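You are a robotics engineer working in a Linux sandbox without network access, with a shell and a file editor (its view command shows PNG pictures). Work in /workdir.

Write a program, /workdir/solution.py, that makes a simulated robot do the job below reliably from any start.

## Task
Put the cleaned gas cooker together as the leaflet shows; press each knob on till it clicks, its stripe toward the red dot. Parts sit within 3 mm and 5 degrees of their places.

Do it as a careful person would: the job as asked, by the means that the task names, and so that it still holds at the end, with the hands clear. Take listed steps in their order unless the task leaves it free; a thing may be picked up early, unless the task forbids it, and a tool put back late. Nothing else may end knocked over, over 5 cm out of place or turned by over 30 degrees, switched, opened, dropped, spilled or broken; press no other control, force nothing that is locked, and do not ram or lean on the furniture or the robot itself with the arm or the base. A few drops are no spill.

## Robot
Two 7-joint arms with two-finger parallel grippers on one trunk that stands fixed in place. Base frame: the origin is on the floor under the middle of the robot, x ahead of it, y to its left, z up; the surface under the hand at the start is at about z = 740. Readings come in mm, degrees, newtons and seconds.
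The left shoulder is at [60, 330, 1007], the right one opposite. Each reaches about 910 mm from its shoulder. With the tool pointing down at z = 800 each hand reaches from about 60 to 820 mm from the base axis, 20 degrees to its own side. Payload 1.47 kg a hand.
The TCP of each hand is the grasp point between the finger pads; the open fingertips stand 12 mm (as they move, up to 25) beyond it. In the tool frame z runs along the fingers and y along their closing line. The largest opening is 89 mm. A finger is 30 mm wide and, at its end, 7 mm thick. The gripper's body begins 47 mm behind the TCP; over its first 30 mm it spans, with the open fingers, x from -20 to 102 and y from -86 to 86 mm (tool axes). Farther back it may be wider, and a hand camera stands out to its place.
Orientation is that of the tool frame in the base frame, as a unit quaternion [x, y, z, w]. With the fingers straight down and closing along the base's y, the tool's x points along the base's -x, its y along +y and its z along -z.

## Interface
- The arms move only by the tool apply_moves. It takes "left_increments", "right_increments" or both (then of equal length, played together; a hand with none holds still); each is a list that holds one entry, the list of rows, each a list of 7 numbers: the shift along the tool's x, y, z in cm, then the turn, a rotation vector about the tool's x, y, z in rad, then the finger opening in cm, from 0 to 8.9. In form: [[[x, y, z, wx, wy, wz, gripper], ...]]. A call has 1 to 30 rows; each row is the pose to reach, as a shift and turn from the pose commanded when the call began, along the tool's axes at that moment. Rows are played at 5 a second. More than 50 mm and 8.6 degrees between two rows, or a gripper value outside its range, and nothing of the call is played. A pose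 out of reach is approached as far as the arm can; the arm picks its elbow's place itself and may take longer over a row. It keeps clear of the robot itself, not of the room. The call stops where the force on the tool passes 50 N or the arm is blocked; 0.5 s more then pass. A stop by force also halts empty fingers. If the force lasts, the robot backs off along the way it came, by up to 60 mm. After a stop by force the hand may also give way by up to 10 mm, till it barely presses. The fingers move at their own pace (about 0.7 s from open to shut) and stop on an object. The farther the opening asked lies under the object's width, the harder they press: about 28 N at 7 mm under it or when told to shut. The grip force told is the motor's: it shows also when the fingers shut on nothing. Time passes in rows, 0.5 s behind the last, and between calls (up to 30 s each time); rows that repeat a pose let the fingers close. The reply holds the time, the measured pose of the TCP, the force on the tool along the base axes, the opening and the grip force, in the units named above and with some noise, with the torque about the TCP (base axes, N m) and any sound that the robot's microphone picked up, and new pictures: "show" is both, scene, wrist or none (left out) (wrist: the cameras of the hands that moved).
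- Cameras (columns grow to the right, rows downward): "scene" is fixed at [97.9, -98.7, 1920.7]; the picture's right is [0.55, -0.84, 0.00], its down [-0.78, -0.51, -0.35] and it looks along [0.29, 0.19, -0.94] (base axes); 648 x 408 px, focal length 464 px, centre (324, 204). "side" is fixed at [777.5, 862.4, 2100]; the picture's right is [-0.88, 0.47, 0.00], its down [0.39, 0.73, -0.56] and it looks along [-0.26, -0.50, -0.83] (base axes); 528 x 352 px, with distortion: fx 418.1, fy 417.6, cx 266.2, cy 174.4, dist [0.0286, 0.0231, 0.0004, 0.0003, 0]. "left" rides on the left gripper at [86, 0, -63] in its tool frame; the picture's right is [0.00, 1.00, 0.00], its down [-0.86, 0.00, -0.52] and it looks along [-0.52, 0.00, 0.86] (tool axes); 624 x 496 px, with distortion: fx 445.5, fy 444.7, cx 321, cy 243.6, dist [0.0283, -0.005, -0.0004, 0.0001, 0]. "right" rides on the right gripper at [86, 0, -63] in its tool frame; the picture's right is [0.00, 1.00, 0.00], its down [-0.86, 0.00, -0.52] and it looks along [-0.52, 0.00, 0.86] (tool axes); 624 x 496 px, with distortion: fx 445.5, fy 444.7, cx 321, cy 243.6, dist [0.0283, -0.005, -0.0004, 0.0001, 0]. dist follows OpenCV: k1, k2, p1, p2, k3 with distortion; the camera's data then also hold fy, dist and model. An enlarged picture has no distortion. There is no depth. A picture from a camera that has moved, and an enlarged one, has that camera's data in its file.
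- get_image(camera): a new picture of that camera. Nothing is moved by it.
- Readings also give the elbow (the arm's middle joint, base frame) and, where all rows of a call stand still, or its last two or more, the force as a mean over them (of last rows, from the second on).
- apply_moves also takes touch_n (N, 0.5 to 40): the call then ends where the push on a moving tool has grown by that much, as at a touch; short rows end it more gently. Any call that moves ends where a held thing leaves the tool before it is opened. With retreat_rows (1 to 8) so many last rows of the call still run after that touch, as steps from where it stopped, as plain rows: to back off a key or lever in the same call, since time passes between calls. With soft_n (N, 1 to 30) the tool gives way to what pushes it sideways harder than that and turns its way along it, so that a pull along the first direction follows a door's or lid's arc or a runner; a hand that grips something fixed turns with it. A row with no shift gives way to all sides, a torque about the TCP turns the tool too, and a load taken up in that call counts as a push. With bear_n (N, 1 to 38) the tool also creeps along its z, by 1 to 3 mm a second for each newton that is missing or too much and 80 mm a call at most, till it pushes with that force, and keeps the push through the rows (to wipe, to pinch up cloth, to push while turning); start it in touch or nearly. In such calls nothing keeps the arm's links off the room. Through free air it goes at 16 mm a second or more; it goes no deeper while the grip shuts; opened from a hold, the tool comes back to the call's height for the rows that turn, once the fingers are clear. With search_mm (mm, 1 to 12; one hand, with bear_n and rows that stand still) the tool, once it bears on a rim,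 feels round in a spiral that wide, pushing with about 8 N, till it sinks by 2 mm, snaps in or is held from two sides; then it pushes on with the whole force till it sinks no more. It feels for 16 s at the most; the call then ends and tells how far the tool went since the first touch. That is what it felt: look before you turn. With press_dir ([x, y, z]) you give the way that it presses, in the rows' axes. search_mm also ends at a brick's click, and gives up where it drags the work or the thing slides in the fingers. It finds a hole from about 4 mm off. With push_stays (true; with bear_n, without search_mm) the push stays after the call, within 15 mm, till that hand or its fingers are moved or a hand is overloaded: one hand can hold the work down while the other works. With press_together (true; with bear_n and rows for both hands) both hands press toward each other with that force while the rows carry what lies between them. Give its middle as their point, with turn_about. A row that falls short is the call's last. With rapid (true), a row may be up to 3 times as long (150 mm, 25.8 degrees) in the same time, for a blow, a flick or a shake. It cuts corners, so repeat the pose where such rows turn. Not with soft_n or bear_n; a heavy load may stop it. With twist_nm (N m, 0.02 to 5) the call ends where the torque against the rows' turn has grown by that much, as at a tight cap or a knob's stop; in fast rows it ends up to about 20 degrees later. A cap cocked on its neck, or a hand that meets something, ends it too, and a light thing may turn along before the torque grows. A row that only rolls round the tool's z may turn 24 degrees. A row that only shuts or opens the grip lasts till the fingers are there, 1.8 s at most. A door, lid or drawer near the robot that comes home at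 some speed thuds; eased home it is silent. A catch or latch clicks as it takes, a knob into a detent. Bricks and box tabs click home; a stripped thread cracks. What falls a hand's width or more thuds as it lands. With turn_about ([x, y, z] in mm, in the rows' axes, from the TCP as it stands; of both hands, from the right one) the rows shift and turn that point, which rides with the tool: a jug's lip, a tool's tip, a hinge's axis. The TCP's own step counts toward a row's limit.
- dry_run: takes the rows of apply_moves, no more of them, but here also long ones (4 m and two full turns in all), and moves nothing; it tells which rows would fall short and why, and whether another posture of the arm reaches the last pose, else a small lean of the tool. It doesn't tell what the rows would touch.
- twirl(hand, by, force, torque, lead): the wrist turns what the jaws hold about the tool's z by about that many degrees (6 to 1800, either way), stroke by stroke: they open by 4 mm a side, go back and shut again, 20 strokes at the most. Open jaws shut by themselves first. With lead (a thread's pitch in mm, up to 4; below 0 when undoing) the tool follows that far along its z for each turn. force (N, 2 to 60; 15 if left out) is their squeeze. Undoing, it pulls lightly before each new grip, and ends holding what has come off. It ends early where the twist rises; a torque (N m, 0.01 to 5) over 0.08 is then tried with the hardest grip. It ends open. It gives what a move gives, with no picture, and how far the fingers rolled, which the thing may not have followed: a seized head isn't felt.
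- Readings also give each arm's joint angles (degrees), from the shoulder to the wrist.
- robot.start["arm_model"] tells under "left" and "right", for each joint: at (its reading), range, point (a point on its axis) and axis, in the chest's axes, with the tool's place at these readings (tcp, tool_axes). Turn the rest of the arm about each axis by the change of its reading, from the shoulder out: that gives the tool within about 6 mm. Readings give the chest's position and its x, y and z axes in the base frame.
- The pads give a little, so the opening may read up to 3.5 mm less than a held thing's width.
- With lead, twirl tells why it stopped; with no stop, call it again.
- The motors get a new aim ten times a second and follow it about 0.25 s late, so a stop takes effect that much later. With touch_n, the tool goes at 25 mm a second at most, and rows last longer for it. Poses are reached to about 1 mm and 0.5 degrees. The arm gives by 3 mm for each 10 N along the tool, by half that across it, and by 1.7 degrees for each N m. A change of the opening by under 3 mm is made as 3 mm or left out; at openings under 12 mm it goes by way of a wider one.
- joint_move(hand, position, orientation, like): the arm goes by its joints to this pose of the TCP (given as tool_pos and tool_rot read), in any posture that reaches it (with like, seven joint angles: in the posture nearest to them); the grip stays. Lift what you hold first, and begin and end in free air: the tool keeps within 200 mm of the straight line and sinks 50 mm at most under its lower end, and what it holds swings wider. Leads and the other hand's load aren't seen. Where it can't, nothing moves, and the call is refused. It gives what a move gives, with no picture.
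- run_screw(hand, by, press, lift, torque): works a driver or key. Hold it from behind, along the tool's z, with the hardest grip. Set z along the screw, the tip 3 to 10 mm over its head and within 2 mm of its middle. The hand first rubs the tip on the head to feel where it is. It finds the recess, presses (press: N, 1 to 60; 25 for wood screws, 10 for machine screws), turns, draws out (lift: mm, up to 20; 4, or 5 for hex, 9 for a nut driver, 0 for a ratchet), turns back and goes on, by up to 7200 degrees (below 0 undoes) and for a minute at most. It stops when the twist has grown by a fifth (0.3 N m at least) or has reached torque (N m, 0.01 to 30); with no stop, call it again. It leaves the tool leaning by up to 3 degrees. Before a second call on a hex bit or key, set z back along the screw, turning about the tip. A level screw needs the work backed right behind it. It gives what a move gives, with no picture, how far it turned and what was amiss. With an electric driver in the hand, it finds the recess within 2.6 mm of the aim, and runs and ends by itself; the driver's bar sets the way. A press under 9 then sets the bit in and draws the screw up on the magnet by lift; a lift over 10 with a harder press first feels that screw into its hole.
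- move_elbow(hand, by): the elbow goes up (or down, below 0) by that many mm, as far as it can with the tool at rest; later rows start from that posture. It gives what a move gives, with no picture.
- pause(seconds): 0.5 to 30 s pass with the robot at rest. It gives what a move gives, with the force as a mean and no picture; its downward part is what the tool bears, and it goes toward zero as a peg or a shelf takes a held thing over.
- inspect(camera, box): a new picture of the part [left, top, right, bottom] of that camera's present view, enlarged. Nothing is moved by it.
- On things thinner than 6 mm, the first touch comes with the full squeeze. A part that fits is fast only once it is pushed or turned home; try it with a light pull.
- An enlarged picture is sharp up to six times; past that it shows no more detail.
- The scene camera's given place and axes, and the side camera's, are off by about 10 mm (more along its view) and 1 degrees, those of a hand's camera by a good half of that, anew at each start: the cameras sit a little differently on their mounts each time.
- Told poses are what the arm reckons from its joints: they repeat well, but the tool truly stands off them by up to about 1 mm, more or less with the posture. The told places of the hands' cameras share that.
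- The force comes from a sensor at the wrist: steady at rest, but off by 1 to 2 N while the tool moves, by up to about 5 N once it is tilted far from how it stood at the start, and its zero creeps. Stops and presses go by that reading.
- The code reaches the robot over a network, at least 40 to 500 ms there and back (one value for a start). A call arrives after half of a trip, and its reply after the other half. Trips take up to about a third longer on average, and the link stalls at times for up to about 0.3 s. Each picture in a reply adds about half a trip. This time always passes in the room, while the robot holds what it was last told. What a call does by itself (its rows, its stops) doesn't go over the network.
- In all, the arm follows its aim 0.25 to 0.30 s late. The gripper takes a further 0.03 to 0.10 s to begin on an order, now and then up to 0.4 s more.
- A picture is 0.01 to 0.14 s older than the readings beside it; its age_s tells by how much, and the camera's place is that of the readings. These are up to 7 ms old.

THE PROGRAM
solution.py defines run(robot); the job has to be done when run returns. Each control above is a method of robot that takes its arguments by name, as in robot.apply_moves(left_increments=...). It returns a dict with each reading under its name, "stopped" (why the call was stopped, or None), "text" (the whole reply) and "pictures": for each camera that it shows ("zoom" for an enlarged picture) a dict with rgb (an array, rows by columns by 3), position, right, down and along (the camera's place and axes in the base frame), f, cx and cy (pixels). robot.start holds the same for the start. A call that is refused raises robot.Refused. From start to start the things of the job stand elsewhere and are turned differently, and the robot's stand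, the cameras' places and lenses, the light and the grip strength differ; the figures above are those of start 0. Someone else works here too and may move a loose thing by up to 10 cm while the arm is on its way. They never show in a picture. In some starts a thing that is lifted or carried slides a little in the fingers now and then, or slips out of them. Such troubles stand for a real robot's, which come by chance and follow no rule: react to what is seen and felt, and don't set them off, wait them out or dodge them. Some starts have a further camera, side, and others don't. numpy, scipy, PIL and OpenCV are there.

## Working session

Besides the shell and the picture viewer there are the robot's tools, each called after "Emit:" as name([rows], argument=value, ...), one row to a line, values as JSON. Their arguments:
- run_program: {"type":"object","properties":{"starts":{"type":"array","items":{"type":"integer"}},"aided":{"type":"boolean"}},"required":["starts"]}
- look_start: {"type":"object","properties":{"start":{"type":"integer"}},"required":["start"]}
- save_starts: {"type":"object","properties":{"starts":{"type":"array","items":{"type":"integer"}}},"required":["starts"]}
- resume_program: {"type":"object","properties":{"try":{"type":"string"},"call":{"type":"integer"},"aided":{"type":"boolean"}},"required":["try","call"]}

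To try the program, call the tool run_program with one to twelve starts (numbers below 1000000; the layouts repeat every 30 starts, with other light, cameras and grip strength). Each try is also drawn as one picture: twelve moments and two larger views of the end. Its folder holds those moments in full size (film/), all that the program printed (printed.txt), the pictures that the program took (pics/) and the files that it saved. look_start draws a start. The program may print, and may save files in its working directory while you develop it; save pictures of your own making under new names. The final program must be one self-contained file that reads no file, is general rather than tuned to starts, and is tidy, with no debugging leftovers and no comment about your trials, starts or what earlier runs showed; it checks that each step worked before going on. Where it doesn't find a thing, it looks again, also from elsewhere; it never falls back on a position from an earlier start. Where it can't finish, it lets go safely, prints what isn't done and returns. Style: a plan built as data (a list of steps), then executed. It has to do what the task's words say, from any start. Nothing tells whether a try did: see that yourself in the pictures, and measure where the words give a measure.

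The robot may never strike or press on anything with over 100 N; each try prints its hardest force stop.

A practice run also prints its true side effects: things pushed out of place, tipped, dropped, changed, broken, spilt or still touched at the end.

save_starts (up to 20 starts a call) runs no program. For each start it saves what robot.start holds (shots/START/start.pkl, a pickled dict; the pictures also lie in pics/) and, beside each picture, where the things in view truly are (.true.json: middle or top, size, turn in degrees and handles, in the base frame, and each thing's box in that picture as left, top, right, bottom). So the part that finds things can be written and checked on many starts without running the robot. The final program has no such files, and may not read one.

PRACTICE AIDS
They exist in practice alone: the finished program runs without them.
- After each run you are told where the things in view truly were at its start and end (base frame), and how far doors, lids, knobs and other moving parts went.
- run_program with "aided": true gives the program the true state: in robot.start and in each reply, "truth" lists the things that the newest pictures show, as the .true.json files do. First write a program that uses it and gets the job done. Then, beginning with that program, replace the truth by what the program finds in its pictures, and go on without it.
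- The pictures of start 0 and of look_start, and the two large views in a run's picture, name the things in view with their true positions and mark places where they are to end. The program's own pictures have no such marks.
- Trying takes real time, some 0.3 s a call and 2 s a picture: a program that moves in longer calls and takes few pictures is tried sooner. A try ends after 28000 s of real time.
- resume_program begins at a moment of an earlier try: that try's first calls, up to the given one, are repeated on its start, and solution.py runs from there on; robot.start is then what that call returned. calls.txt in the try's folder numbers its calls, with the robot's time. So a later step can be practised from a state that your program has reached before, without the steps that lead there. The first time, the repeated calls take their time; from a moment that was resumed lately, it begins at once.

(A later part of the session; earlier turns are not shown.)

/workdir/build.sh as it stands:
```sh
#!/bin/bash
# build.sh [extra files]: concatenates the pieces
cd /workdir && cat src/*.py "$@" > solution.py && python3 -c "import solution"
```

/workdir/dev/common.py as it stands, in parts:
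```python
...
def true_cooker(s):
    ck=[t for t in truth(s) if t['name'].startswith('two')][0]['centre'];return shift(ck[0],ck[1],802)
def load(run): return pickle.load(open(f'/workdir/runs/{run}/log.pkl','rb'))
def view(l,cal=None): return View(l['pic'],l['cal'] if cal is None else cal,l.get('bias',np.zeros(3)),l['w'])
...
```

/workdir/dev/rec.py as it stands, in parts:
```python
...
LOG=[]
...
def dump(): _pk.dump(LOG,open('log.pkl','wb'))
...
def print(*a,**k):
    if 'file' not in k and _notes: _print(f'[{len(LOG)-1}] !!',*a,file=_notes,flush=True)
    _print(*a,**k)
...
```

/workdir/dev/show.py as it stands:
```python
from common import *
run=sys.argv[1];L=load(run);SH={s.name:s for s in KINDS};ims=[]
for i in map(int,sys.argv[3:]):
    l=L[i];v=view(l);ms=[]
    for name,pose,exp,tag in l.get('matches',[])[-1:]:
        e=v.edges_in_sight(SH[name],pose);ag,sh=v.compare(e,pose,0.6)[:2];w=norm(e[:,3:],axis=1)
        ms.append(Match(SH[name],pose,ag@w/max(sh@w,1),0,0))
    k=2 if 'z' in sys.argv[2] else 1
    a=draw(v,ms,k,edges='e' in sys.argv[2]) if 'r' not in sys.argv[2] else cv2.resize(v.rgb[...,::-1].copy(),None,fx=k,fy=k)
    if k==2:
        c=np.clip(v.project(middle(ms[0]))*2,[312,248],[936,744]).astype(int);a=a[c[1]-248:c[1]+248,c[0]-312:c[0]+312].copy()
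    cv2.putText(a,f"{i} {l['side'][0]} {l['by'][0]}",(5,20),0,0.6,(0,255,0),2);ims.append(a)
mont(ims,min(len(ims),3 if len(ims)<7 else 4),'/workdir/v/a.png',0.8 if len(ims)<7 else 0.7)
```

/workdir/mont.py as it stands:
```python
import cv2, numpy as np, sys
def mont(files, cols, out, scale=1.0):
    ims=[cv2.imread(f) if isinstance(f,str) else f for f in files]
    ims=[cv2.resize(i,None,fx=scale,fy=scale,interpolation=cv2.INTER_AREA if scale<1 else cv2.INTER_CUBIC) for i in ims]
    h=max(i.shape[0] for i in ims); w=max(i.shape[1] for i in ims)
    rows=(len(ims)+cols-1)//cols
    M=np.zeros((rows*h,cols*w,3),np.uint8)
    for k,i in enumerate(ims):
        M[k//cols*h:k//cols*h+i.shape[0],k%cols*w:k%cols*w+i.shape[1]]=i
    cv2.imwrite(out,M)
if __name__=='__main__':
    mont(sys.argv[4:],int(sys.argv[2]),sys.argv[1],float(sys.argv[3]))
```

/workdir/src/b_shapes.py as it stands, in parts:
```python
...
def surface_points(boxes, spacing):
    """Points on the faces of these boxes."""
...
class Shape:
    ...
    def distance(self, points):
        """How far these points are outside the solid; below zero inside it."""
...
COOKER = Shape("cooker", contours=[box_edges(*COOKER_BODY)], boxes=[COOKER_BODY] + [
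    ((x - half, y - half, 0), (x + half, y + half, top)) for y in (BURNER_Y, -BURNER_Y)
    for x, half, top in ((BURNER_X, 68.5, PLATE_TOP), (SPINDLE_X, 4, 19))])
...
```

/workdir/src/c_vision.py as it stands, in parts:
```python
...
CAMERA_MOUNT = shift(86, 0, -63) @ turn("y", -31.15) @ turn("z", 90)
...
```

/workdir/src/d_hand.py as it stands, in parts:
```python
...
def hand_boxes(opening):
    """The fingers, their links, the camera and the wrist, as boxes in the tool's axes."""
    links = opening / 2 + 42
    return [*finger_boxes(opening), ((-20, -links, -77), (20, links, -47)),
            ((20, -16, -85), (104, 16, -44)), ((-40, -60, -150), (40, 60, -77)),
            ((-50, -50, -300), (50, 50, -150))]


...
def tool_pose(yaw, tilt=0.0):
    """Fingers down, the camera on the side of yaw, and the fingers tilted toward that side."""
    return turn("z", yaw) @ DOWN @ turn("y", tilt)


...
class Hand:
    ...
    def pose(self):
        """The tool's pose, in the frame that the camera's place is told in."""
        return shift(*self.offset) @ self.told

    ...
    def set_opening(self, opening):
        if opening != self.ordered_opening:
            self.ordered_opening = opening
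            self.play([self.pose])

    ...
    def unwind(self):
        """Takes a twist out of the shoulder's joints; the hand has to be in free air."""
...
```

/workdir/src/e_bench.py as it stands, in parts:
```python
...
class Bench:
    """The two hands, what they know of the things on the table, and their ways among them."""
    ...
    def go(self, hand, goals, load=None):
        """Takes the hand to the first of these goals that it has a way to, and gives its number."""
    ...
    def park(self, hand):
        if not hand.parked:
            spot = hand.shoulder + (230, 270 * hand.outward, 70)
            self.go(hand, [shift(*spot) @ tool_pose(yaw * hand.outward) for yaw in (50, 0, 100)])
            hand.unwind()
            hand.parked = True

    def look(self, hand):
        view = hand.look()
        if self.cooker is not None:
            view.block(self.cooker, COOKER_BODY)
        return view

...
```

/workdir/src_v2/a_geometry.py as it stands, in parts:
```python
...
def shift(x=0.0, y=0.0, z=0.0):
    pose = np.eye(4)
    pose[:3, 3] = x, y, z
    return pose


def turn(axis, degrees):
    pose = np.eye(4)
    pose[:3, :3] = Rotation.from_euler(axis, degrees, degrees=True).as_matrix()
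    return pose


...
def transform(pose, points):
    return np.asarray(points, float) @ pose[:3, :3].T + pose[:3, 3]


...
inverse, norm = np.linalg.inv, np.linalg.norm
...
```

View /workdir/v/a.png

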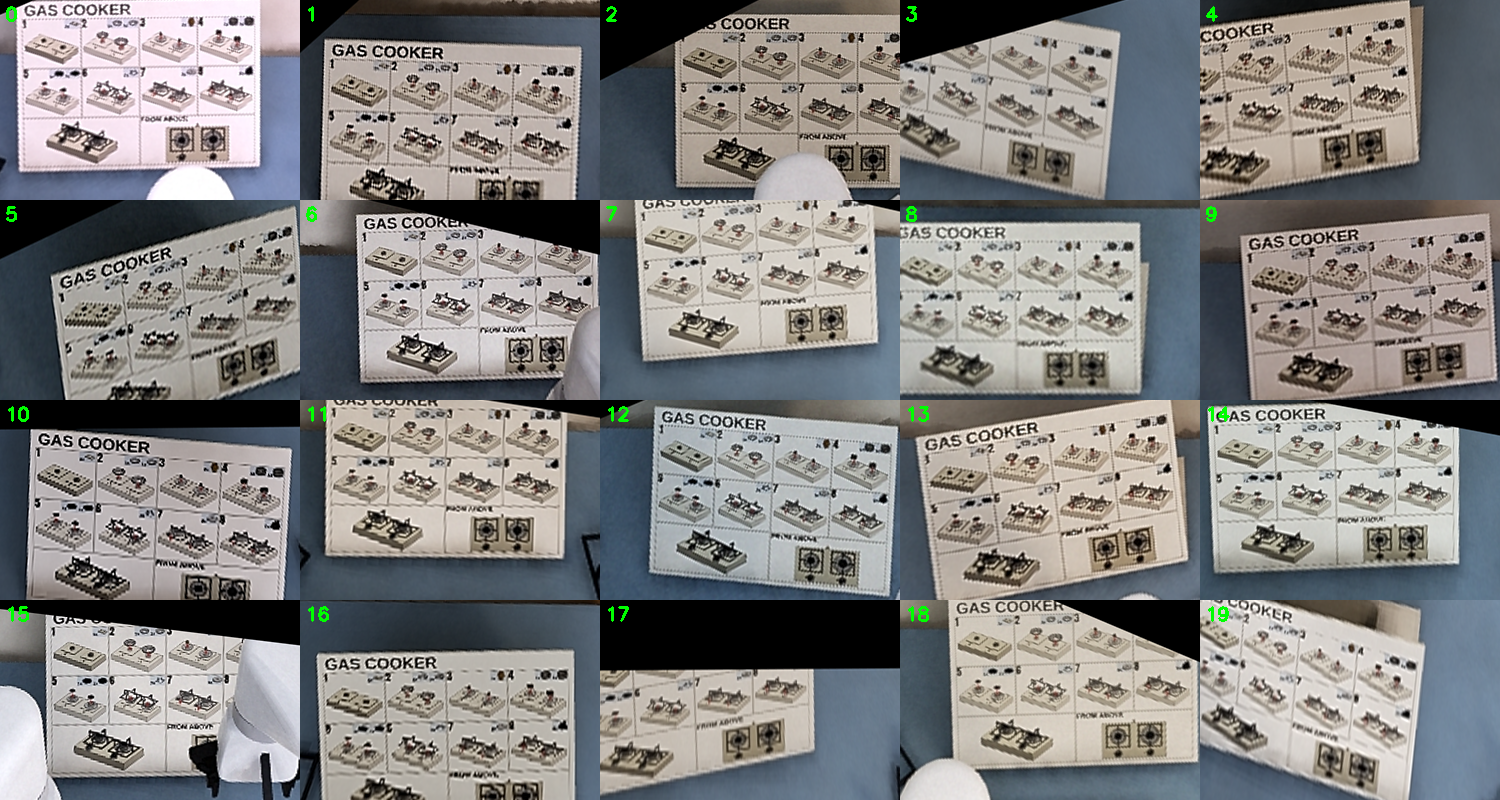

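Emit:
run_program(starts=[37,38,40,41,44,46,47,48,49], aided=true)

```text
start 37: the program ran to its end; ended at 713 s after 393 calls; force stops 0; side effects: none; picture: runs/021_start37/film.png
truly, at the start (base frame, mm): small drip bowl middle [410.0, 400.0, 747.0], turned -90.0 degrees; brass mixing tube middle [352.0, 278.0, 756.0], turned -2.0 degrees; small burner crown middle [533.0, -158.0, 753.0], turned 66.0 degrees; small burner cap middle [478.0, -403.0, 748.0], turned 138.0 degrees; pan support middle [708.0, 483.0, 770.0], turned 71.0 degrees; chrome knob ring middle [382.0, 211.0, 744.0], turned -122.0 degrees; large drip bowl middle [386.0, -216.0, 747.0], turned 96.0 degrees; brass mixing tube middle [381.0, -101.0, 756.0], turned 111.0 degrees; large burner crown middle [373.0, 515.0, 753.0], turned 153.0 degrees; large burner cap middle [528.0, 392.0, 748.0], turned 43.0 degrees; pan support middle [705.0, -269.0, 770.0], turned -138.0 degrees; chrome knob ring middle [362.0, -8.0, 744.0], turned -72.0 degrees; gas knob middle [360.0, 111.0, 753.0], turned -160.0 degrees; gas knob middle [320.0, 397.0, 753.0], turned 169.0 degrees; two-ring gas cooker middle [555.0, 100.0, 782.0], turned -90.0 degrees
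truly, at the end (base frame, mm): small drip bowl middle [574.0, 200.0, 813.0], turned -126.0 degrees; brass mixing tube middle [574.0, 200.0, 824.0], turned -2.0 degrees; small burner crown middle [573.0, 201.0, 830.0], turned 103.0 degrees; small burner cap middle [573.0, 201.0, 844.0], turned -162.0 degrees; pan support middle [574.0, 200.0, 832.0], turned 90.0 degrees; chrome knob ring middle [461.0, 201.0, 806.0], turned 10.0 degrees; large drip bowl middle [573.0, 0.0, 813.0], turned 109.0 degrees; brass mixing tube middle [573.0, 1.0, 824.0], turned 111.0 degrees; large burner crown middle [573.0, 0.0, 830.0], turned 90.0 degrees; large burner cap middle [572.0, -1.0, 844.0], turned -5.0 degrees; pan support middle [573.0, 0.0, 832.0], turned 180.0 degrees; chrome knob ring middle [461.0, 0.0, 806.0], turned -95.0 degrees; gas knob middle [461.0, 200.0, 824.0], turned -90.0 degrees; gas knob middle [461.0, 0.0, 824.0], turned -90.0 degrees
cpu 76 pictures 82

start 38: the program ran to its end; ended at 836 s after 435 calls; force stops 0; side effects: none; picture: runs/021_start38/film.png
truly, at the start (base frame, mm): small drip bowl middle [516.0, 418.0, 747.0], turned -80.0 degrees; brass mixing tube middle [391.0, 335.0, 756.0], turned -149.0 degrees; small burner crown middle [494.0, -361.0, 753.0], turned -80.0 degrees; small burner cap middle [384.0, -177.0, 748.0], turned -74.0 degrees; pan support middle [730.0, 465.0, 770.0], turned -4.0 degrees; chrome knob ring middle [411.0, 247.0, 744.0], turned 109.0 degrees; large drip bowl middle [508.0, -214.0, 747.0], turned 176.0 degrees; brass mixing tube middle [501.0, -486.0, 756.0], turned -5.0 degrees; large burner crown middle [533.0, 567.0, 753.0], turned -113.0 degrees; large burner cap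 middle [419.0, 536.0, 748.0], turned -93.0 degrees; pan support middle [745.0, -244.0, 770.0], turned -35.0 degrees; chrome knob ring middle [388.0, -62.0, 744.0], turned 109.0 degrees; gas knob middle [430.0, 134.0, 753.0], turned 173.0 degrees; gas knob middle [446.0, 7.0, 753.0], turned -2.0 degrees; two-ring gas cooker middle [605.0, 100.0, 782.0], turned -90.0 degrees
truly, at the end (base frame, mm): small drip bowl middle [623.0, 199.0, 813.0], turned -104.0 degrees; brass mixing tube middle [624.0, 0.0, 824.0], turned 174.0 degrees; small burner crown middle [623.0, 201.0, 830.0], turned -40.0 degrees; small burner cap middle [623.0, 200.0, 844.0], turned -24.0 degrees; pan support middle [623.0, 200.0, 832.0], turned 0.0 degrees; chrome knob ring middle [511.0, 200.0, 806.0], turned 22.0 degrees; large drip bowl middle [624.0, 1.0, 813.0], turned -172.0 degrees; brass mixing tube middle [623.0, 201.0, 824.0], turned 66.0 degrees; large burner crown middle [624.0, 1.0, 830.0], turned -169.0 degrees; large burner cap middle [623.0, 1.0, 844.0], turned -153.0 degrees; pan support middle [624.0, 0.0, 832.0], turned 0.0 degrees; chrome knob ring middle [512.0, 0.0, 806.0], turned 131.0 degrees; gas knob middle [511.0, 200.0, 824.0], turned -90.0 degrees; gas knob middle [511.0, 0.0, 824.0], turned -90.0 degrees
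knob: the fingers met something on their way down
cpu 86 pictures 89

start 40: the program ran to its end; ended at 842 s after 408 calls; force stops 0; side effects: none; picture: runs/021_start40/film.png
truly, at the start (base frame, mm): small drip bowl middle [603.0, 274.0, 747.0], turned -89.0 degrees; brass mixing tube middle [513.0, 304.0, 756.0], turned -39.0 degrees; small burner crown middle [482.0, -492.0, 753.0], turned 133.0 degrees; small burner cap middle [573.0, -441.0, 748.0], turned -35.0 degrees; pan support middle [783.0, 333.0, 770.0], turned -35.0 degrees; chrome knob ring middle [479.0, 241.0, 744.0], turned 8.0 degrees; large drip bowl middle [526.0, -284.0, 747.0], turned -4.0 degrees; brass mixing tube middle [626.0, -247.0, 756.0], turned -172.0 degrees; large burner crown middle [663.0, 504.0, 753.0], turned 47.0 degrees; large burner cap middle [488.0, 521.0, 748.0], turned 87.0 degrees; pan support middle [844.0, -361.0, 770.0], turned 6.0 degrees; chrome knob ring middle [464.0, -150.0, 744.0], turned -109.0 degrees; gas knob middle [473.0, 64.0, 753.0], turned 106.0 degrees; gas knob middle [451.0, -26.0, 753.0], turned -145.0 degrees; two-ring gas cooker middle [655.0, 0.0, 782.0], turned -90.0 degrees
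truly, at the end (base frame, mm): small drip bowl middle [674.0, 99.0, 813.0], turned -101.0 degrees; brass mixing tube middle [673.0, 100.0, 824.0], turned -63.0 degrees; small burner crown middle [674.0, 100.0, 830.0], turned -168.0 degrees; small burner cap middle [673.0, 100.0, 844.0], turned 13.0 degrees; pan support middle [673.0, 100.0, 832.0], turned 0.0 degrees; chrome knob ring middle [562.0, 100.0, 806.0], turned -16.0 degrees; large drip bowl middle [673.0, -100.0, 813.0], turned 21.0 degrees; large burner crown middle [673.0, -101.0, 830.0], turned 0.0 degrees; large burner cap middle [673.0, -100.0, 844.0], turned 27.0 degrees; pan support middle [674.0, -100.0, 832.0], turned 0.0 degrees; chrome knob ring middle [560.0, -100.0, 806.0], turned 131.0 degrees; gas knob middle [561.0, 100.0, 824.0], turned -90.0 degrees; gas knob middle [561.0, -100.0, 824.0], turned -90.0 degrees
cpu 81 pictures 84

start 41: the program ran to its end; ended at 735 s after 401 calls; force stops 0; side effects: none; picture: runs/021_start41/film.png
truly, at the start (base frame, mm): small drip bowl middle [410.0, 416.0, 747.0], turned 142.0 degrees; brass mixing tube middle [299.0, 578.0, 756.0], turned -46.0 degrees; small burner crown middle [438.0, -386.0, 753.0], turned -167.0 degrees; small burner cap middle [286.0, -382.0, 748.0], turned -74.0 degrees; pan support middle [717.0, 445.0, 770.0], turned -37.0 degrees; chrome knob ring middle [323.0, 217.0, 744.0], turned 56.0 degrees; large drip bowl middle [378.0, -188.0, 747.0], turned 94.0 degrees; brass mixing tube middle [479.0, -197.0, 756.0], turned 97.0 degrees; large burner crown middle [489.0, 566.0, 753.0], turned -143.0 degrees; large burner cap middle [330.0, 657.0, 748.0], turned 128.0 degrees; pan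 support middle [695.0, -228.0, 770.0], turned -176.0 degrees; chrome knob ring middle [326.0, -24.0, 744.0], turned -76.0 degrees; gas knob middle [304.0, 143.0, 753.0], turned -147.0 degrees; gas knob middle [337.0, 73.0, 753.0], turned 54.0 degrees; two-ring gas cooker middle [505.0, 100.0, 782.0], turned -90.0 degrees
truly, at the end (base frame, mm): small drip bowl middle [523.0, 200.0, 813.0], turned 105.0 degrees; brass mixing tube middle [523.0, 200.0, 824.0], turned -106.0 degrees; small burner crown middle [524.0, 200.0, 830.0], turned -102.0 degrees; small burner cap middle [523.0, 199.0, 844.0], turned 118.0 degrees; pan support middle [523.0, 199.0, 832.0], turned 0.0 degrees; chrome knob ring middle [411.0, 200.0, 806.0], turned 175.0 degrees; large drip bowl middle [522.0, 1.0, 813.0], turned 108.0 degrees; brass mixing tube middle [524.0, 0.0, 824.0], turned 121.0 degrees; large burner crown middle [523.0, 0.0, 830.0], turned 157.0 degrees; large burner cap middle [523.0, -1.0, 844.0], turned 44.0 degrees; pan support middle [522.0, 0.0, 832.0], turned 180.0 degrees; chrome knob ring middle [412.0, 0.0, 806.0], turned -76.0 degrees; gas knob middle [411.0, 200.0, 824.0], turned -90.0 degrees; gas knob middle [411.0, 0.0, 824.0], turned -90.0 degrees
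cpu 76 pictures 83

start 44: the program ran to its end; ended at 989 s after 426 calls; force stops 0; side effects: none; picture: runs/021_start44/film.png
truly, at the start (base frame, mm): small drip bowl middle [481.0, 444.0, 747.0], turned 85.0 degrees; brass mixing tube middle [391.0, 9.0, 756.0], turned -127.0 degrees; small burner crown middle [389.0, -117.0, 753.0], turned -110.0 degrees; small burner cap middle [489.0, -379.0, 748.0], turned 5.0 degrees; pan support middle [632.0, 477.0, 770.0], turned -2.0 degrees; chrome knob ring middle [367.0, 273.0, 744.0], turned -124.0 degrees; large drip bowl middle [528.0, -203.0, 747.0], turned -106.0 degrees; brass mixing tube middle [362.0, -264.0, 756.0], turned -61.0 degrees; large burner crown middle [571.0, 634.0, 753.0], turned 162.0 degrees; large burner cap middle [429.0, 603.0, 748.0], turned 3.0 degrees; pan support middle [722.0, -235.0, 770.0], turned 24.0 degrees; chrome knob ring middle [327.0, -27.0, 744.0], turned 81.0 degrees; gas knob middle [345.0, 198.0, 753.0], turned 79.0 degrees; gas knob middle [377.0, 84.0, 753.0], turned 89.0 degrees; two-ring gas cooker middle [555.0, 150.0, 782.0], turned -90.0 degrees
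truly, at the end (base frame, mm): small drip bowl middle [574.0, 250.0, 813.0], turned 49.0 degrees; brass mixing tube middle [574.0, 50.0, 824.0], turned -127.0 degrees; small burner crown middle [573.0, 251.0, 830.0], turned -65.0 degrees; small burner cap middle [574.0, 251.0, 844.0], turned 174.0 degrees; pan support middle [573.0, 250.0, 832.0], turned 1.0 degrees; chrome knob ring middle [460.0, 250.0, 806.0], turned -15.0 degrees; large drip bowl middle [572.0, 49.0, 813.0], turned -97.0 degrees; brass mixing tube middle [574.0, 251.0, 824.0], turned -13.0 degrees; large burner crown middle [574.0, 50.0, 830.0], turned 101.0 degrees; large burner cap middle [575.0, 50.0, 844.0], turned -57.0 degrees; pan support middle [572.0, 51.0, 832.0], turned 0.0 degrees; chrome knob ring middle [462.0, 50.0, 806.0], turned -159.0 degrees; gas knob middle [461.0, 50.0, 824.0], turned -90.0 degrees; gas knob middle [461.0, 250.0, 824.0], turned -90.0 degrees
cpu 90 pictures 91

start 46: the program ran to its end; ended at 818 s after 415 calls; force stops 0; side effects: none; picture: runs/021_start46/film.png
truly, at the start (base frame, mm): small drip bowl middle [594.0, 337.0, 747.0], turned -165.0 degrees; brass mixing tube middle [459.0, 0.0, 756.0], turned 120.0 degrees; small burner crown middle [620.0, -394.0, 753.0], turned 105.0 degrees; small burner cap middle [467.0, -400.0, 748.0], turned -171.0 degrees; pan support middle [830.0, 394.0, 770.0], turned 178.0 degrees; chrome knob ring middle [539.0, 447.0, 744.0], turned -169.0 degrees; large drip bowl middle [503.0, -253.0, 747.0], turned -98.0 degrees; brass mixing tube middle [779.0, -183.0, 756.0], turned 129.0 degrees; large burner crown middle [535.0, 581.0, 753.0], turned 44.0 degrees; large burner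 cap middle [690.0, 490.0, 748.0], turned 172.0 degrees; pan support middle [819.0, -340.0, 770.0], turned -70.0 degrees; chrome knob ring middle [474.0, -116.0, 744.0], turned -157.0 degrees; gas knob middle [448.0, 181.0, 753.0], turned 46.0 degrees; gas knob middle [678.0, -202.0, 753.0], turned 8.0 degrees; two-ring gas cooker middle [655.0, 50.0, 782.0], turned -90.0 degrees
truly, at the end (base frame, mm): small drip bowl middle [674.0, 150.0, 813.0], turned 171.0 degrees; brass mixing tube middle [674.0, -50.0, 824.0], turned 108.0 degrees; small burner crown middle [674.0, 151.0, 830.0], turned 154.0 degrees; small burner cap middle [673.0, 151.0, 844.0], turned -3.0 degrees; pan support middle [673.0, 150.0, 832.0], turned -180.0 degrees; chrome knob ring middle [560.0, 150.0, 806.0], turned 155.0 degrees; large drip bowl middle [673.0, -49.0, 813.0], turned -74.0 degrees; brass mixing tube middle [674.0, 150.0, 824.0], turned 105.0 degrees; large burner crown middle [673.0, -50.0, 830.0], turned -23.0 degrees; large burner cap middle [673.0, -50.0, 844.0], turned 124.0 degrees; pan support middle [672.0, -50.0, 832.0], turned -90.0 degrees; chrome knob ring middle [561.0, -51.0, 806.0], turned 178.0 degrees; gas knob middle [561.0, 150.0, 824.0], turned -90.0 degrees; gas knob middle [561.0, -50.0, 824.0], turned -90.0 degrees
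cpu 85 pictures 87

start 47: the program ran to its end; ended at 748 s after 404 calls; force stops 0; side effects: none; picture: runs/021_start47/film.png
truly, at the start (base frame, mm): small drip bowl middle [525.0, 304.0, 747.0], turned -126.0 degrees; brass mixing tube middle [606.0, 508.0, 756.0], turned -50.0 degrees; small burner crown middle [610.0, -502.0, 753.0], turned 62.0 degrees; small burner cap middle [445.0, -477.0, 748.0], turned 55.0 degrees; pan support middle [709.0, 296.0, 770.0], turned 178.0 degrees; chrome knob ring middle [426.0, 104.0, 744.0], turned -159.0 degrees; large drip bowl middle [511.0, -323.0, 747.0], turned 171.0 degrees; brass mixing tube middle [400.0, -250.0, 756.0], turned 41.0 degrees; large burner crown middle [390.0, 310.0, 753.0], turned 67.0 degrees; large burner cap middle [437.0, 531.0, 748.0], turned 8.0 degrees; pan support middle [740.0, -341.0, 770.0], turned -107.0 degrees; chrome knob ring middle [424.0, -186.0, 744.0], turned 15.0 degrees; gas knob middle [412.0, 16.0, 753.0], turned -137.0 degrees; gas knob middle [427.0, -60.0, 753.0], turned -53.0 degrees; two-ring gas cooker middle [605.0, 0.0, 782.0], turned -90.0 degrees
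truly, at the end (base frame, mm): small drip bowl middle [624.0, 99.0, 813.0], turned -149.0 degrees; brass mixing tube middle [623.0, 100.0, 824.0], turned -98.0 degrees; small burner crown middle [623.0, 100.0, 830.0], turned 116.0 degrees; small burner cap middle [623.0, 101.0, 844.0], turned 116.0 degrees; pan support middle [623.0, 100.0, 832.0], turned -180.0 degrees; chrome knob ring middle [511.0, 101.0, 806.0], turned -159.0 degrees; large drip bowl middle [623.0, -99.0, 813.0], turned -165.0 degrees; brass mixing tube middle [623.0, -100.0, 824.0], turned 53.0 degrees; large burner crown middle [624.0, -101.0, 830.0], turned 11.0 degrees; large burner cap middle [623.0, -100.0, 844.0], turned -52.0 degrees; pan support middle [623.0, -100.0, 832.0], turned -90.0 degrees; chrome knob ring middle [511.0, -99.0, 806.0], turned 76.0 degrees; gas knob middle [511.0, 100.0, 824.0], turned -90.0 degrees; gas knob middle [511.0, -100.0, 824.0], turned -90.0 degrees
cpu 75 pictures 82

start 48: the program ran to its end; ended at 878 s after 434 calls; force stops 0; side effects: none; picture: runs/021_start48/film.png
truly, at the start (base frame, mm): small drip bowl middle [464.0, 399.0, 747.0], turned -16.0 degrees; brass mixing tube middle [315.0, 299.0, 756.0], turned -75.0 degrees; small burner crown middle [284.0, -427.0, 753.0], turned 101.0 degrees; small burner cap middle [456.0, -442.0, 748.0], turned 4.0 degrees; pan support middle [703.0, 412.0, 770.0], turned 131.0 degrees; chrome knob ring middle [279.0, 203.0, 744.0], turned -125.0 degrees; large drip bowl middle [452.0, -233.0, 747.0], turned -88.0 degrees; brass mixing tube middle [303.0, -178.0, 756.0], turned -72.0 degrees; large burner crown middle [548.0, 525.0, 753.0], turned -95.0 degrees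; large burner cap middle [325.0, 481.0, 748.0], turned -134.0 degrees; pan support middle [632.0, -292.0, 770.0], turned -92.0 degrees; chrome knob ring middle [324.0, -73.0, 744.0], turned 150.0 degrees; gas knob middle [333.0, 62.0, 753.0], turned -114.0 degrees; gas knob middle [282.0, -1.0, 753.0], turned -19.0 degrees; two-ring gas cooker middle [505.0, 50.0, 782.0], turned -90.0 degrees
truly, at the end (base frame, mm): small drip bowl middle [523.0, 150.0, 813.0], turned -52.0 degrees; brass mixing tube middle [524.0, 150.0, 824.0], turned -87.0 degrees; small burner crown middle [523.0, 151.0, 830.0], turned 180.0 degrees; small burner cap middle [523.0, 151.0, 844.0], turned 63.0 degrees; pan support middle [523.0, 150.0, 832.0], turned -180.0 degrees; chrome knob ring middle [411.0, 150.0, 806.0], turned -113.0 degrees; large drip bowl middle [524.0, -50.0, 813.0], turned -64.0 degrees; brass mixing tube middle [523.0, -50.0, 824.0], turned -71.0 degrees; large burner crown middle [524.0, -50.0, 830.0], turned -146.0 degrees; large burner cap middle [523.0, -50.0, 844.0], turned 166.0 degrees; pan support middle [523.0, -50.0, 832.0], turned -90.0 degrees; chrome knob ring middle [411.0, -50.0, 806.0], turned 162.0 degrees; gas knob middle [411.0, 150.0, 824.0], turned -90.0 degrees; gas knob middle [411.0, -50.0, 824.0], turned -90.0 degrees
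cpu 133 pictures 92

start 49: the program ran to its end; ended at 2076 s after 717 calls; force stops 0; side effects: none; picture: runs/021_start49/film.png
truly, at the start (base frame, mm): small drip bowl middle [430.0, 402.0, 747.0], turned -86.0 degrees; brass mixing tube middle [320.0, 349.0, 756.0], turned 122.0 degrees; small burner crown middle [529.0, -359.0, 753.0], turned -83.0 degrees; small burner cap middle [435.0, -450.0, 748.0], turned 50.0 degrees; pan support middle [756.0, 506.0, 770.0], turned 5.0 degrees; chrome knob ring middle [365.0, 231.0, 744.0], turned -150.0 degrees; large drip bowl middle [461.0, -233.0, 747.0], turned -84.0 degrees; brass mixing tube middle [393.0, 85.0, 756.0], turned -162.0 degrees; large burner crown middle [470.0, 515.0, 753.0], turned -56.0 degrees; large burner cap middle [571.0, 662.0, 748.0], turned -115.0 degrees; pan support middle [694.0, -262.0, 770.0], turned -160.0 degrees; chrome knob ring middle [364.0, -38.0, 744.0], turned -35.0 degrees; gas knob middle [340.0, 145.0, 753.0], turned -161.0 degrees; gas knob middle [333.0, 36.0, 753.0], turned -98.0 degrees; two-ring gas cooker middle [555.0, 100.0, 782.0], turned -90.0 degrees
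truly, at the end (base frame, mm): small drip bowl middle [577.0, 200.0, 813.0], turned -123.0 degrees; brass mixing tube middle [577.0, 1.0, 824.0], turned 86.0 degrees; small burner crown middle [529.0, -359.0, 753.0], turned -83.0 degrees; small burner cap middle [435.0, -450.0, 748.0], turned 50.0 degrees; pan support middle [756.0, 506.0, 770.0], turned 5.0 degrees; chrome knob ring middle [365.0, 231.0, 744.0], turned -150.0 degrees; large drip bowl middle [577.0, 1.0, 813.0], turned -61.0 degrees; brass mixing tube middle [579.0, 200.0, 824.0], turned 153.0 degrees; large burner crown middle [470.0, 515.0, 753.0], turned -56.0 degrees; large burner cap middle [571.0, 662.0, 748.0], turned -115.0 degrees; pan support middle [694.0, -262.0, 770.0], turned -160.0 degrees; chrome knob ring middle [364.0, -38.0, 744.0], turned -35.0 degrees; gas knob middle [340.0, 145.0, 753.0], turned -161.0 degrees; gas knob middle [333.0, 36.0, 753.0], turned -98.0 degrees
mixing tube: it is not where it was seen
mixing tube: the fingers met something on their way down
mixing tube: the fingers met something on their way down
mixing tube: the fingers met something on their way down
mixing tube: it may not sit right
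mixing tube: it may not sit right
mixing tube: it was not found
Not done: the mixing tube of the small burner
Not done: the large burner crown of the large burner
Not done: the small burner crown of the small burner
Not done: the small burner cap of the small burner
Not done: the large burner cap of the large burner
Not done: the pan support of the small burner
Not done: the pan support of the large burner
Not done: the knob ring of the large burner
Not done: the knob ring of the small burner
Not done: the knob of the small burner
Not done: the knob of the large burner
cpu 563 pictures 182
```

```bash
cd /workdir && sed 's/array(//g; s/  */ /g; s/\.0\b//g'"; s/'//g" runs/021_start49/notes.txt | grep -v DRY | cut -c1-200 | sed -n '20,105p'
```

```text
[29] direct mixing tube left [393.7 85. 740.2] 0
[30] see mixing tube share 0.02 seen 0.68 [0.2 4.9 0. 0. 0. 0. ]
[30] !! mixing tube: it is not where it was seen
[32] hunt mixing tube [393.7 85. 770.2] scan [[399. 154. 748.] l108 e-0.06] truth [[320, 349, 756], [399, 153, 753]]
[35] hunt mixing tube [398.6 154.4 748.2] examine [[399. 152. 753.] l71 e0.57, [399. 154. 752.] l115 e0.28] truth [[320, 349, 756], [399, 153, 753]]
[35] direct mixing tube left [320.2 348.3 740.2] 0
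[36] see mixing tube share 0.81 seen 1.00 [-0.2 -0. 0. 0. 0. 0. ]
[37] see mixing tube share 0.86 seen 1.00 [-0.1 -0. 0. 0. 0. 0. ]
[37] gripped 19.9 [-0.5 -0.5 0.5 -0.1 0.1 -0. ]
[38] held mixing tube share 0.82 seen 0.61 [-0.1 0.1 -1.2 -0.1 0.3 -0. ]
[38] lowered [-0. -0.5 13.3 -0. 0.2 -0.3] [-0.4, 0.5, 0]
[39] held mixing tube share 0.80 seen 0.61 [ 0.4 0. -0.8 -0.2 0.1 0.1]
[39] searched [-0.2 -0.1 -0.3 0. 0.1 -0.3] 1]]
stopped in row 5 (left hand): it sank and bears again, or is held from two sides; the commanded pose is now the measured one
[40] held mixing tube share 0.69 seen 0.61 [ 1. 0.2 -0.5 0.1 -0.6 0.1]
[40] in [-0.2 0.2 0.1 0. 0.1 -0.3] None
[41] seat0 mixing tube share 0.72 seen 1.00 [0.8 0.2 0. 0. 0. 0. ]
[41] seat1 mixing tube share 0.70 seen 1.00 [ 0.6 0.2 -0.6 -0.1 -0.6 0. ]
[41] tipped mixing tube left [397.9 137.4 747.7] 75.00000000000003
[42] see mixing tube share 0.60 seen 1.00 [ 0.1 -0.2 -0.1 0. -0. -0. ]
[42] !! touch [ 0.4 -0.4 -5.8 0.3 0.1 -0.1] [-0.9, -0.7, 0.8] [0.12, -0.03, -0.01] stopped in row 9 (left hand): the force on the tool changed by as much as was as
[42] !! mixing tube: the fingers met something on their way down
[44] hunt mixing tube [398.6 152.3 770.2] scan [[403. 163. 755.] l5 e0.20, [399. 152. 750.] l78 e0.17] truth [[575, 1, 824], [399, 153, 753]]
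[47] hunt mixing tube [402.6 162.6 755.1] examine [[399. 153. 753.] l70 e0.48, [399. 155. 752.] l120 e0.28] truth [[575, 1, 824], [399, 153, 753]]
[47] tipped mixing tube right [397.9 137.5 747.6] 75
[48] see mixing tube share 0.78 seen 1.00 [ 0.1 -0.3 0.2 0. 0. -0. ]
[48] !! touch [ 1.1 -0.6 -3.6 -0.1 0.5 0. ] [-0.1, -0.5, -0.7] [0.04, 0.03, -0.02] stopped in row 9 (right hand): the force on the tool changed by as much as was a
[48] !! mixing tube: the fingers met something on their way down
[50] hunt mixing tube [399.1 152.7 770.2] scan [[399. 152. 751.] l72 e0.28, [403. 162. 756.] l174 e0.22] truth [[575, 1, 824], [399, 153, 753]]
[53] hunt mixing tube [398.8 152.1 751. ] examine [[399. 152. 753.] l70 e0.58, [399. 154. 752.] l115 e0.30] truth [[575, 1, 824], [399, 153, 753]]
[53] tipped mixing tube left [398. 137.3 747.7] 75.00000000000003
[54] see mixing tube share 0.61 seen 1.00 [ 0. -0.5 0.1 0. -0. -0. ]
[54] !! touch [-0.5 0.7 -4.5 -0.3 0.1 0.3] [-1.3, 0, 0.8] [0.09, -0.11, 0.01] stopped in row 10 (left hand): the force on the tool changed by as much as was a
[54] !! mixing tube: the fingers met something on their way down
[56] hunt mixing tube [398.5 152.5 770.2] scan [[399. 152. 752.] l73 e0.27, [403. 162. 758.] l174 e0.17] truth [[577, 1, 824], [399, 153, 753]]
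[59] hunt mixing tube [398.8 152.1 752.1] examine [[399. 152. 753.] l71 e0.57, [399. 154. 752.] l114 e0.30] truth [[577, 1, 824], [399, 153, 753]]
[59] tipped mixing tube right [398. 137.2 747.7] 75
[60] see mixing tube share 0.78 seen 1.00 [ 0.1 -0.2 0.3 -0. 0. 0. ]
[60] !! touch [ 0.4 -0.7 -1.1 0.2 -0.1 -0. ] [-0.7, -1, -1] [0.14, 0.03, -0.01] stopped in row 10 (right hand): the force on the tool changed by as much as was 
[61] see mixing tube share 0.78 seen 0.96 [-0.1 -0.1 -0.4 -0. 0. 0. ]
[61] gripped 16.8 [ 1.6 -0.2 -1.1 -0. 0.1 -0.2]
[62] held mixing tube share 0.88 seen 0.70 [ 0.8 0.1 -0.7 -0.2 -0.4 0. ]
[62] meeting [[ -0.2 1. -0. 466.1]
 [ 0.8 0.1 0.6 72.9]
 [ 0.6 0.1 -0.8 847.4]
 [ 0. 0. 0. 1. ]] [[ 0.5 0.8 0.2 457.6]
 [ 0.7 -0.4 -0.6 117. ]
 [ -0.4 0.4 -0.8 867.4]
 [ 0. 0. 0. 1. ]] [-22.4, 38.9, 62.8, 126.7, 2.5, 12, -75]
[63] offered mixing tube share 0.73 seen 1.00 [-0.8 0.5 -0.1 -0.4 0.6 0. ] [-58, -25.7, 70, 143.9, 77.3, 56.2, 19.6]
[63] gripped 19.6 [ 0.3 0.2 -0.1 0.3 -0.3 0.1]
[64] held mixing tube share 0.79 seen 0.62 [-0.5 0.1 -0.2 0.1 0.2 0. ]
[64] lowered [-0.2 0.1 0.1 0.3 0. -0. ] [-0.3, -0.4, 0.1]
[64] direct mixing tube left [462.9 99.9 802.2] 0
[65] see mixing tube share 0.79 seen 1.00 [ 0.1 0.4 0. 0. 0. -0. ]
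[66] see mixing tube share 0.86 seen 1.00 [ 0. 0.2 0. 0. 0. -0. ]
[66] gripped 19.6 [ 0.5 -0.2 0.1 0.1 0. 0. ]
[67] held mixing tube share 0.85 seen 0.61 [-0.7 0.4 -0.5 0.7 0.4 0. ]
[67] lowered [ 1.2 0.6 14.3 -0.1 -0.6 0.3] [1.2, -1.1, 0]
[68] held mixing tube share 0.79 seen 0.61 [-0.6 0.2 -0.4 0.3 0.3 0. ]
[68] searched [ 2.5 1. -0.3 -0.3 0.3 0.1] 1]]
stopped in row 5 (left hand): it sank and bears again, or is held from two sides; the commanded pose is now the measured one
[69] held mixing tube share 0.72 seen 0.57 [ 0.6 0.2 0.3 0.3 -0.7 0.1]
[69] in [ 2.5 1. -0.6 -0.3 0.3 0.1] None
[70] seat0 mixing tube share 0.74 seen 1.00 [3.4 0.9 0. 0. 0. 0. ]
[70] seat1 mixing tube share 0.73 seen 1.00 [ 3.3 0.9 -0.4 0.1 -0.3 0. ]
[70] !! mixing tube: it may not sit right
[72] hunt mixing tube [575.5 200.7 770.2] scan [[576. 201. 823.] l0 e0.61] truth [[577, 1, 824], [576, 201, 824]]
[75] hunt mixing tube [576.3 200.6 823.4] examine [[576. 200. 824.] l0 e0.70] truth [[577, 1, 824], [576, 201, 824]]
[75] direct mixing tube left [576.1 200.5 808. ] 0
[76] see mixing tube share 0.77 seen 1.00 [ 0.1 -0. -0. 0. -0. -0. ]
[77] see mixing tube share 0.79 seen 1.00 [ 0.1 -0. -0. 0. -0. -0. ]
[77] gripped 19.2 [-0. -0.1 0.3 -0.1 0.2 -0.1]
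[78] held mixing tube share 0.85 seen 0.61 [-1.3 0.1 -1. -0.1 0.7 0.1]
[78] lowered [ 0.3 -0. 16.4 0.3 -0.2 -0.1] [-0.3, -0.5, -0.3]
[79] held mixing tube share 0.83 seen 0.61 [-1. 0. -0.8 -0.2 0.5 0. ]
[79] searched [ 5.7 0.5 -0.2 0.2 0.2 0.4] 1]]
stopped in row 5 (left hand): it sank and bears again, or is held from two sides; the commanded pose is now the measured one
[80] held mixing tube share 0.70 seen 0.58 [ 0.2 -0.3 -0.1 -0.5 -0.5 -0. ]
[80] in [ 5.5 0.9 -0.1 0.2 0.4 0.5] None
[81] seat0 mixing tube share 0.74 seen 1.00 [5.6 1. 0. 0. 0. 0. ]
[81] seat1 mixing tube share 0.76 seen 1.00 [ 5.5 1. -0.6 0. -0.8 0. ]
[81] !! mixing tube: it may not sit right
[83] hunt mixing tube [578.4 199.9 770.2] scan [[573. 198. 828.] l14 e0.24, [579. 204. 838.] l150 e0.18, [585. 197. 830.] l33 e-0.13] truth [[577, 1, 824], [579, 200, 824]]
[86] hunt mixing tube [572.9 198.4 828.4] examine [[574. 198. 826.] l17 e0.18] truth [[577, 1, 824], [579, 200, 824]]
[89] hunt mixing tube [578.9 204.1 838.1] examine [[575. 198. 826.] l15 e0.29, [580. 207. 828.] l30 e-0.19] truth [[577, 1, 824], [579, 200, 824]]
```

```bash
cd /workdir/dev && python3 show.py 021_start49 n 30 42 48 54 60 61 && grep -n -E "touch_n" ../runs/021_start49/calls.txt | sed -n '12,20p' | cut -c1-250; python3 - <<'E'
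from common import *
L=load('021_start49')
ck=true_cooker(49)
for i in (42,48,54,60):
    v=view(L[i]);tool=v.tool@shift(z=32)
    print(i,L[i]['side'],L[i]['w'],tool[:3].round(2).tolist())
    for b in hand_boxes(L[i]['w']):
        p=transform(tool,surface_points([b],1));d=COOKER.distance(transform(inverse(ck),p));print('   ',np.round(b).tolist(),d.min().round(1),transform(inverse(tool),p[d.argmin()]).round(),'table',(p[:,2].min()-740).round(1)) if d.min()<20 or p[:,2].min()<745 else 0
E
```

```text
42 left 30.8 [[-0.09, -0.99, 0.1, 394.9], [-0.99, 0.09, 0.07, 131.5], [-0.08, -0.09, -0.99, 769.15]]
    [[-15.0, 15.0, -14.0], [15.0, 22.0, 25.0]] 46.7 [-15.  15.  25.] table 1.4
    [[-15.0, -22.0, -14.0], [15.0, -15.0, 25.0]] 9.2 [-15. -22.  25.] table 4.8
    [[-8.0, -29.0, -20.0], [8.0, -22.0, 18.0]] 3.5 [ -8. -29.  18.] table 12.9
    [[-14.0, -34.0, -33.0], [14.0, -15.0, -14.0]] 1.1 [-14. -34. -14.] table 43.6
    [[-20.0, -57.0, -77.0], [20.0, 57.0, -47.0]] 16.0 [ 20. -40. -47.] table 69.1
48 right 30.1 [[0.08, 0.99, 0.09, 395.26], [0.99, -0.08, 0.08, 131.43], [0.08, 0.08, -0.99, 769.51]]
    [[-15.0, 15.0, -14.0], [15.0, 22.0, 25.0]] 9.5 [15. 22. 25.] table 4.8
    [[-8.0, 22.0, -20.0], [8.0, 29.0, 18.0]] 3.7 [ 8. 29. 18.] table 12.9
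    [[-14.0, 15.0, -33.0], [14.0, 34.0, -14.0]] 1.1 [ 14.  34. -14.] table 43.7
    [[-15.0, -22.0, -14.0], [15.0, -15.0, 25.0]] 46.4 [ 15. -15.  25.] table 1.8
    [[-20.0, -57.0, -77.0], [20.0, 57.0, -47.0]] 15.7 [-20.  39. -47.] table 69.9
54 left 30.1 [[-0.09, -0.99, 0.08, 395.7], [-0.99, 0.09, 0.07, 131.67], [-0.08, -0.08, -0.99, 770.1]]
    [[-15.0, 15.0, -14.0], [15.0, 22.0, 25.0]] 45.9 [-15.  15.  25.] table 2.6
    [[-15.0, -22.0, -14.0], [15.0, -15.0, 25.0]] 9.0 [-15. -22.  25.] table 5.4
    [[-8.0, -29.0, -20.0], [8.0, -22.0, 18.0]] 3.3 [ -8. -29.  18.] table 13.5
    [[-14.0, -34.0, -33.0], [14.0, -15.0, -14.0]] 0.4 [-14. -34. -14.] table 44.3
    [[-20.0, -57.0, -77.0], [20.0, 57.0, -47.0]] 16.3 [ 20. -39. -47.] table 71.0
60 right 30.1 [[0.08, 0.99, 0.08, 395.79], [0.99, -0.09, 0.07, 131.53], [0.08, 0.08, -0.99, 769.93]]
    [[-15.0, 15.0, -14.0], [15.0, 22.0, 25.0]] 9.0 [15. 22. 25.] table 5.2
    [[-8.0, 22.0, -20.0], [8.0, 29.0, 18.0]] 3.2 [ 8. 29. 18.] table 13.3
    [[-14.0, 15.0, -33.0], [14.0, 34.0, -14.0]] 0.4 [ 14.  34. -14.] table 44.1
    [[-15.0, -22.0, -14.0], [15.0, -15.0, 25.0]] 45.8 [ 15. -15.  25.] table 2.4
    [[-20.0, -57.0, -77.0], [20.0, 57.0, -47.0]] 16.1 [-20.  39. -47.] table 70.6
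```

View /workdir/v/a.png

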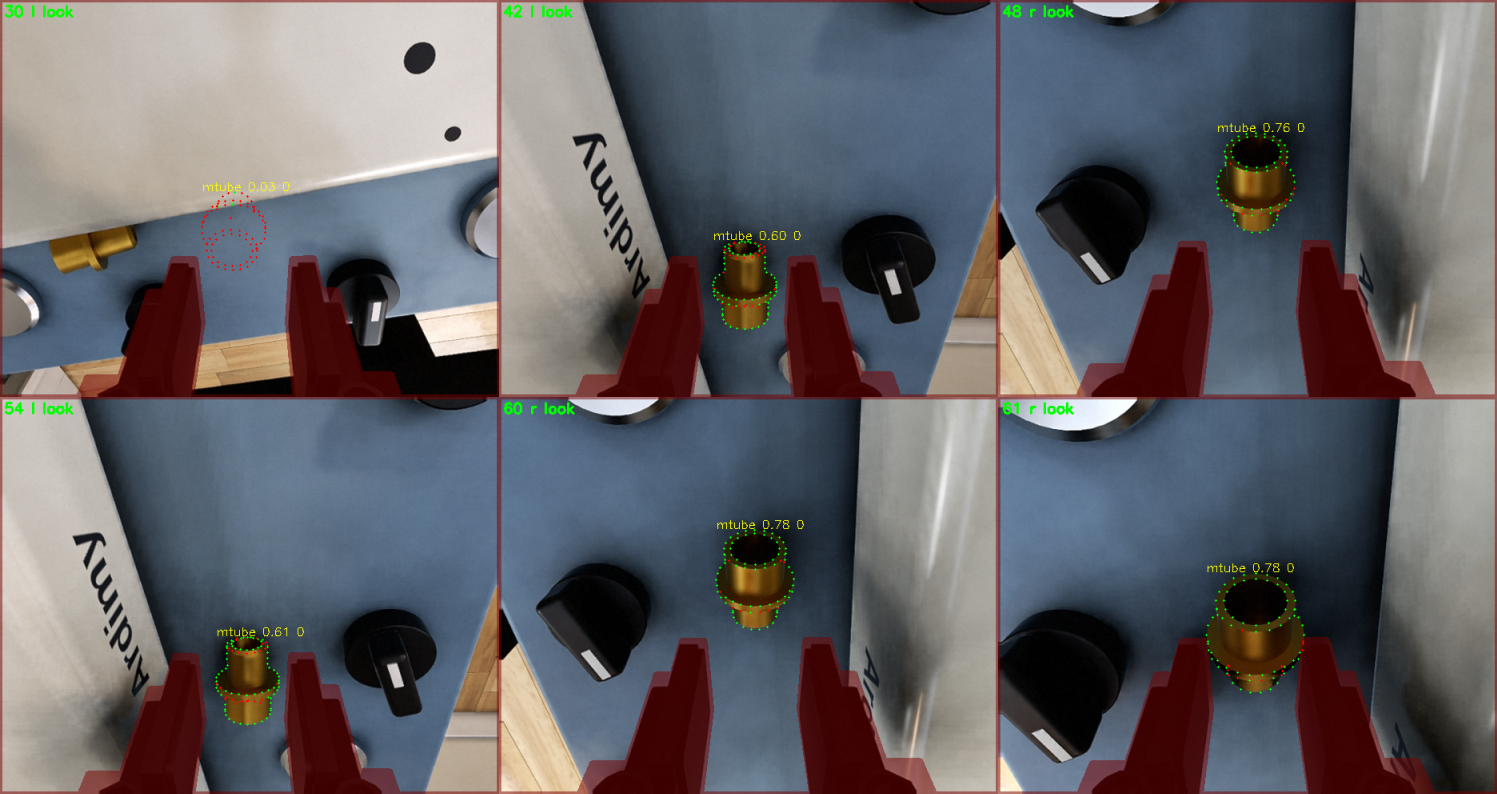

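```bash
cd /workdir && cat > dev/e9.py <<'E'


def run(robot):
    b = Bench(robot); L, R = b.hands
    b.park(R)
    L.unwind()
    for yaw in (180, 0):
        goal = shift(470, 60, 930) @ turn("x", -70) @ tool_pose(90 if yaw else -90)
        try:
            b.go(L, [goal]); break
        except Trouble as t: print(t)
    print(L.pose)
    spot = transform(L.pose, (0, 0, -45))
    side = L.pose[:3, 0] * np.sign(L.pose[2, 0])
    for roll in (90, 60, 120, 0):
        cam = np.eye(4); cam[:3, 2] = -side
        x = transform(turn("z", roll), (0, -1, 0)); x -= side * (x @ side); cam[:3, 0] = x / norm(x); cam[:3, 1] = np.cross(cam[:3, 2], cam[:3, 0])
        cam[:3, 3] = spot + side * 280
        try:
            b.go(R, [cam @ inverse(CAMERA_MOUNT)]); break
        except Trouble as t: print(t)
    for o in (89, 70, 50, 30, 20, 12.5):
        L.set_opening(o); R.look(); LOG[-1]['other'] = (L.pose, L.opening)
    dump()
E
./build.sh dev/rec.py dev/e9.py
```

```text
(no output)
```

Emit:
run_program(starts=[3], aided=true)

```text
start 3: the program ran to its end; ended at 40 s after 20 calls; force stops 0; side effects: none; picture: runs/022_start3/film.png
truly, at the start (base frame, mm): small drip bowl middle [491.0, 355.0, 747.0], turned 84.0 degrees; brass mixing tube middle [444.0, 242.0, 756.0], turned -88.0 degrees; small burner crown middle [488.0, -490.0, 753.0], turned 144.0 degrees; small burner cap middle [640.0, -409.0, 748.0], turned -63.0 degrees; pan support middle [707.0, 377.0, 770.0], turned -117.0 degrees; chrome knob ring middle [450.0, 187.0, 744.0], turned -177.0 degrees; large drip bowl middle [541.0, -255.0, 747.0], turned -19.0 degrees; brass mixing tube middle [555.0, -423.0, 756.0], turned 106.0 degrees; large burner crown middle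 [489.0, 506.0, 753.0], turned 106.0 degrees; large burner cap middle [586.0, 529.0, 748.0], turned 172.0 degrees; pan support middle [783.0, -308.0, 770.0], turned -90.0 degrees; chrome knob ring middle [472.0, -64.0, 744.0], turned -122.0 degrees; gas knob middle [453.0, 94.0, 753.0], turned -176.0 degrees; gas knob middle [450.0, 31.0, 753.0], turned 96.0 degrees; two-ring gas cooker middle [655.0, 50.0, 782.0], turned -90.0 degrees
truly, at the end (base frame, mm): small drip bowl middle [491.0, 355.0, 747.0], turned 84.0 degrees; brass mixing tube middle [444.0, 242.0, 756.0], turned -88.0 degrees; small burner crown middle [488.0, -490.0, 753.0], turned 144.0 degrees; small burner cap middle [640.0, -409.0, 748.0], turned -63.0 degrees; pan support middle [707.0, 377.0, 770.0], turned -117.0 degrees; chrome knob ring middle [450.0, 187.0, 744.0], turned -177.0 degrees; large drip bowl middle [541.0, -255.0, 747.0], turned -19.0 degrees; brass mixing tube middle [555.0, -423.0, 756.0], turned 106.0 degrees; large burner crown middle [489.0, 506.0, 753.0], turned 106.0 degrees; large burner cap middle [586.0, 529.0, 748.0], turned 172.0 degrees; pan support middle [783.0, -308.0, 770.0], turned -90.0 degrees; chrome knob ring middle [472.0, -64.0, 744.0], turned -122.0 degrees; gas knob middle [453.0, 94.0, 753.0], turned -176.0 degrees; gas knob middle [450.0, 31.0, 753.0], turned 96.0 degrees; two-ring gas cooker middle [655.0, 50.0, 782.0], turned -90.0 degrees
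[[  0.    1.   -0.  470.2]
 [  0.3  -0.   -0.9  60.1]
 [ -0.9   0.   -0.3 930.4]
 [  0.    0.    0.    1. ]]
```

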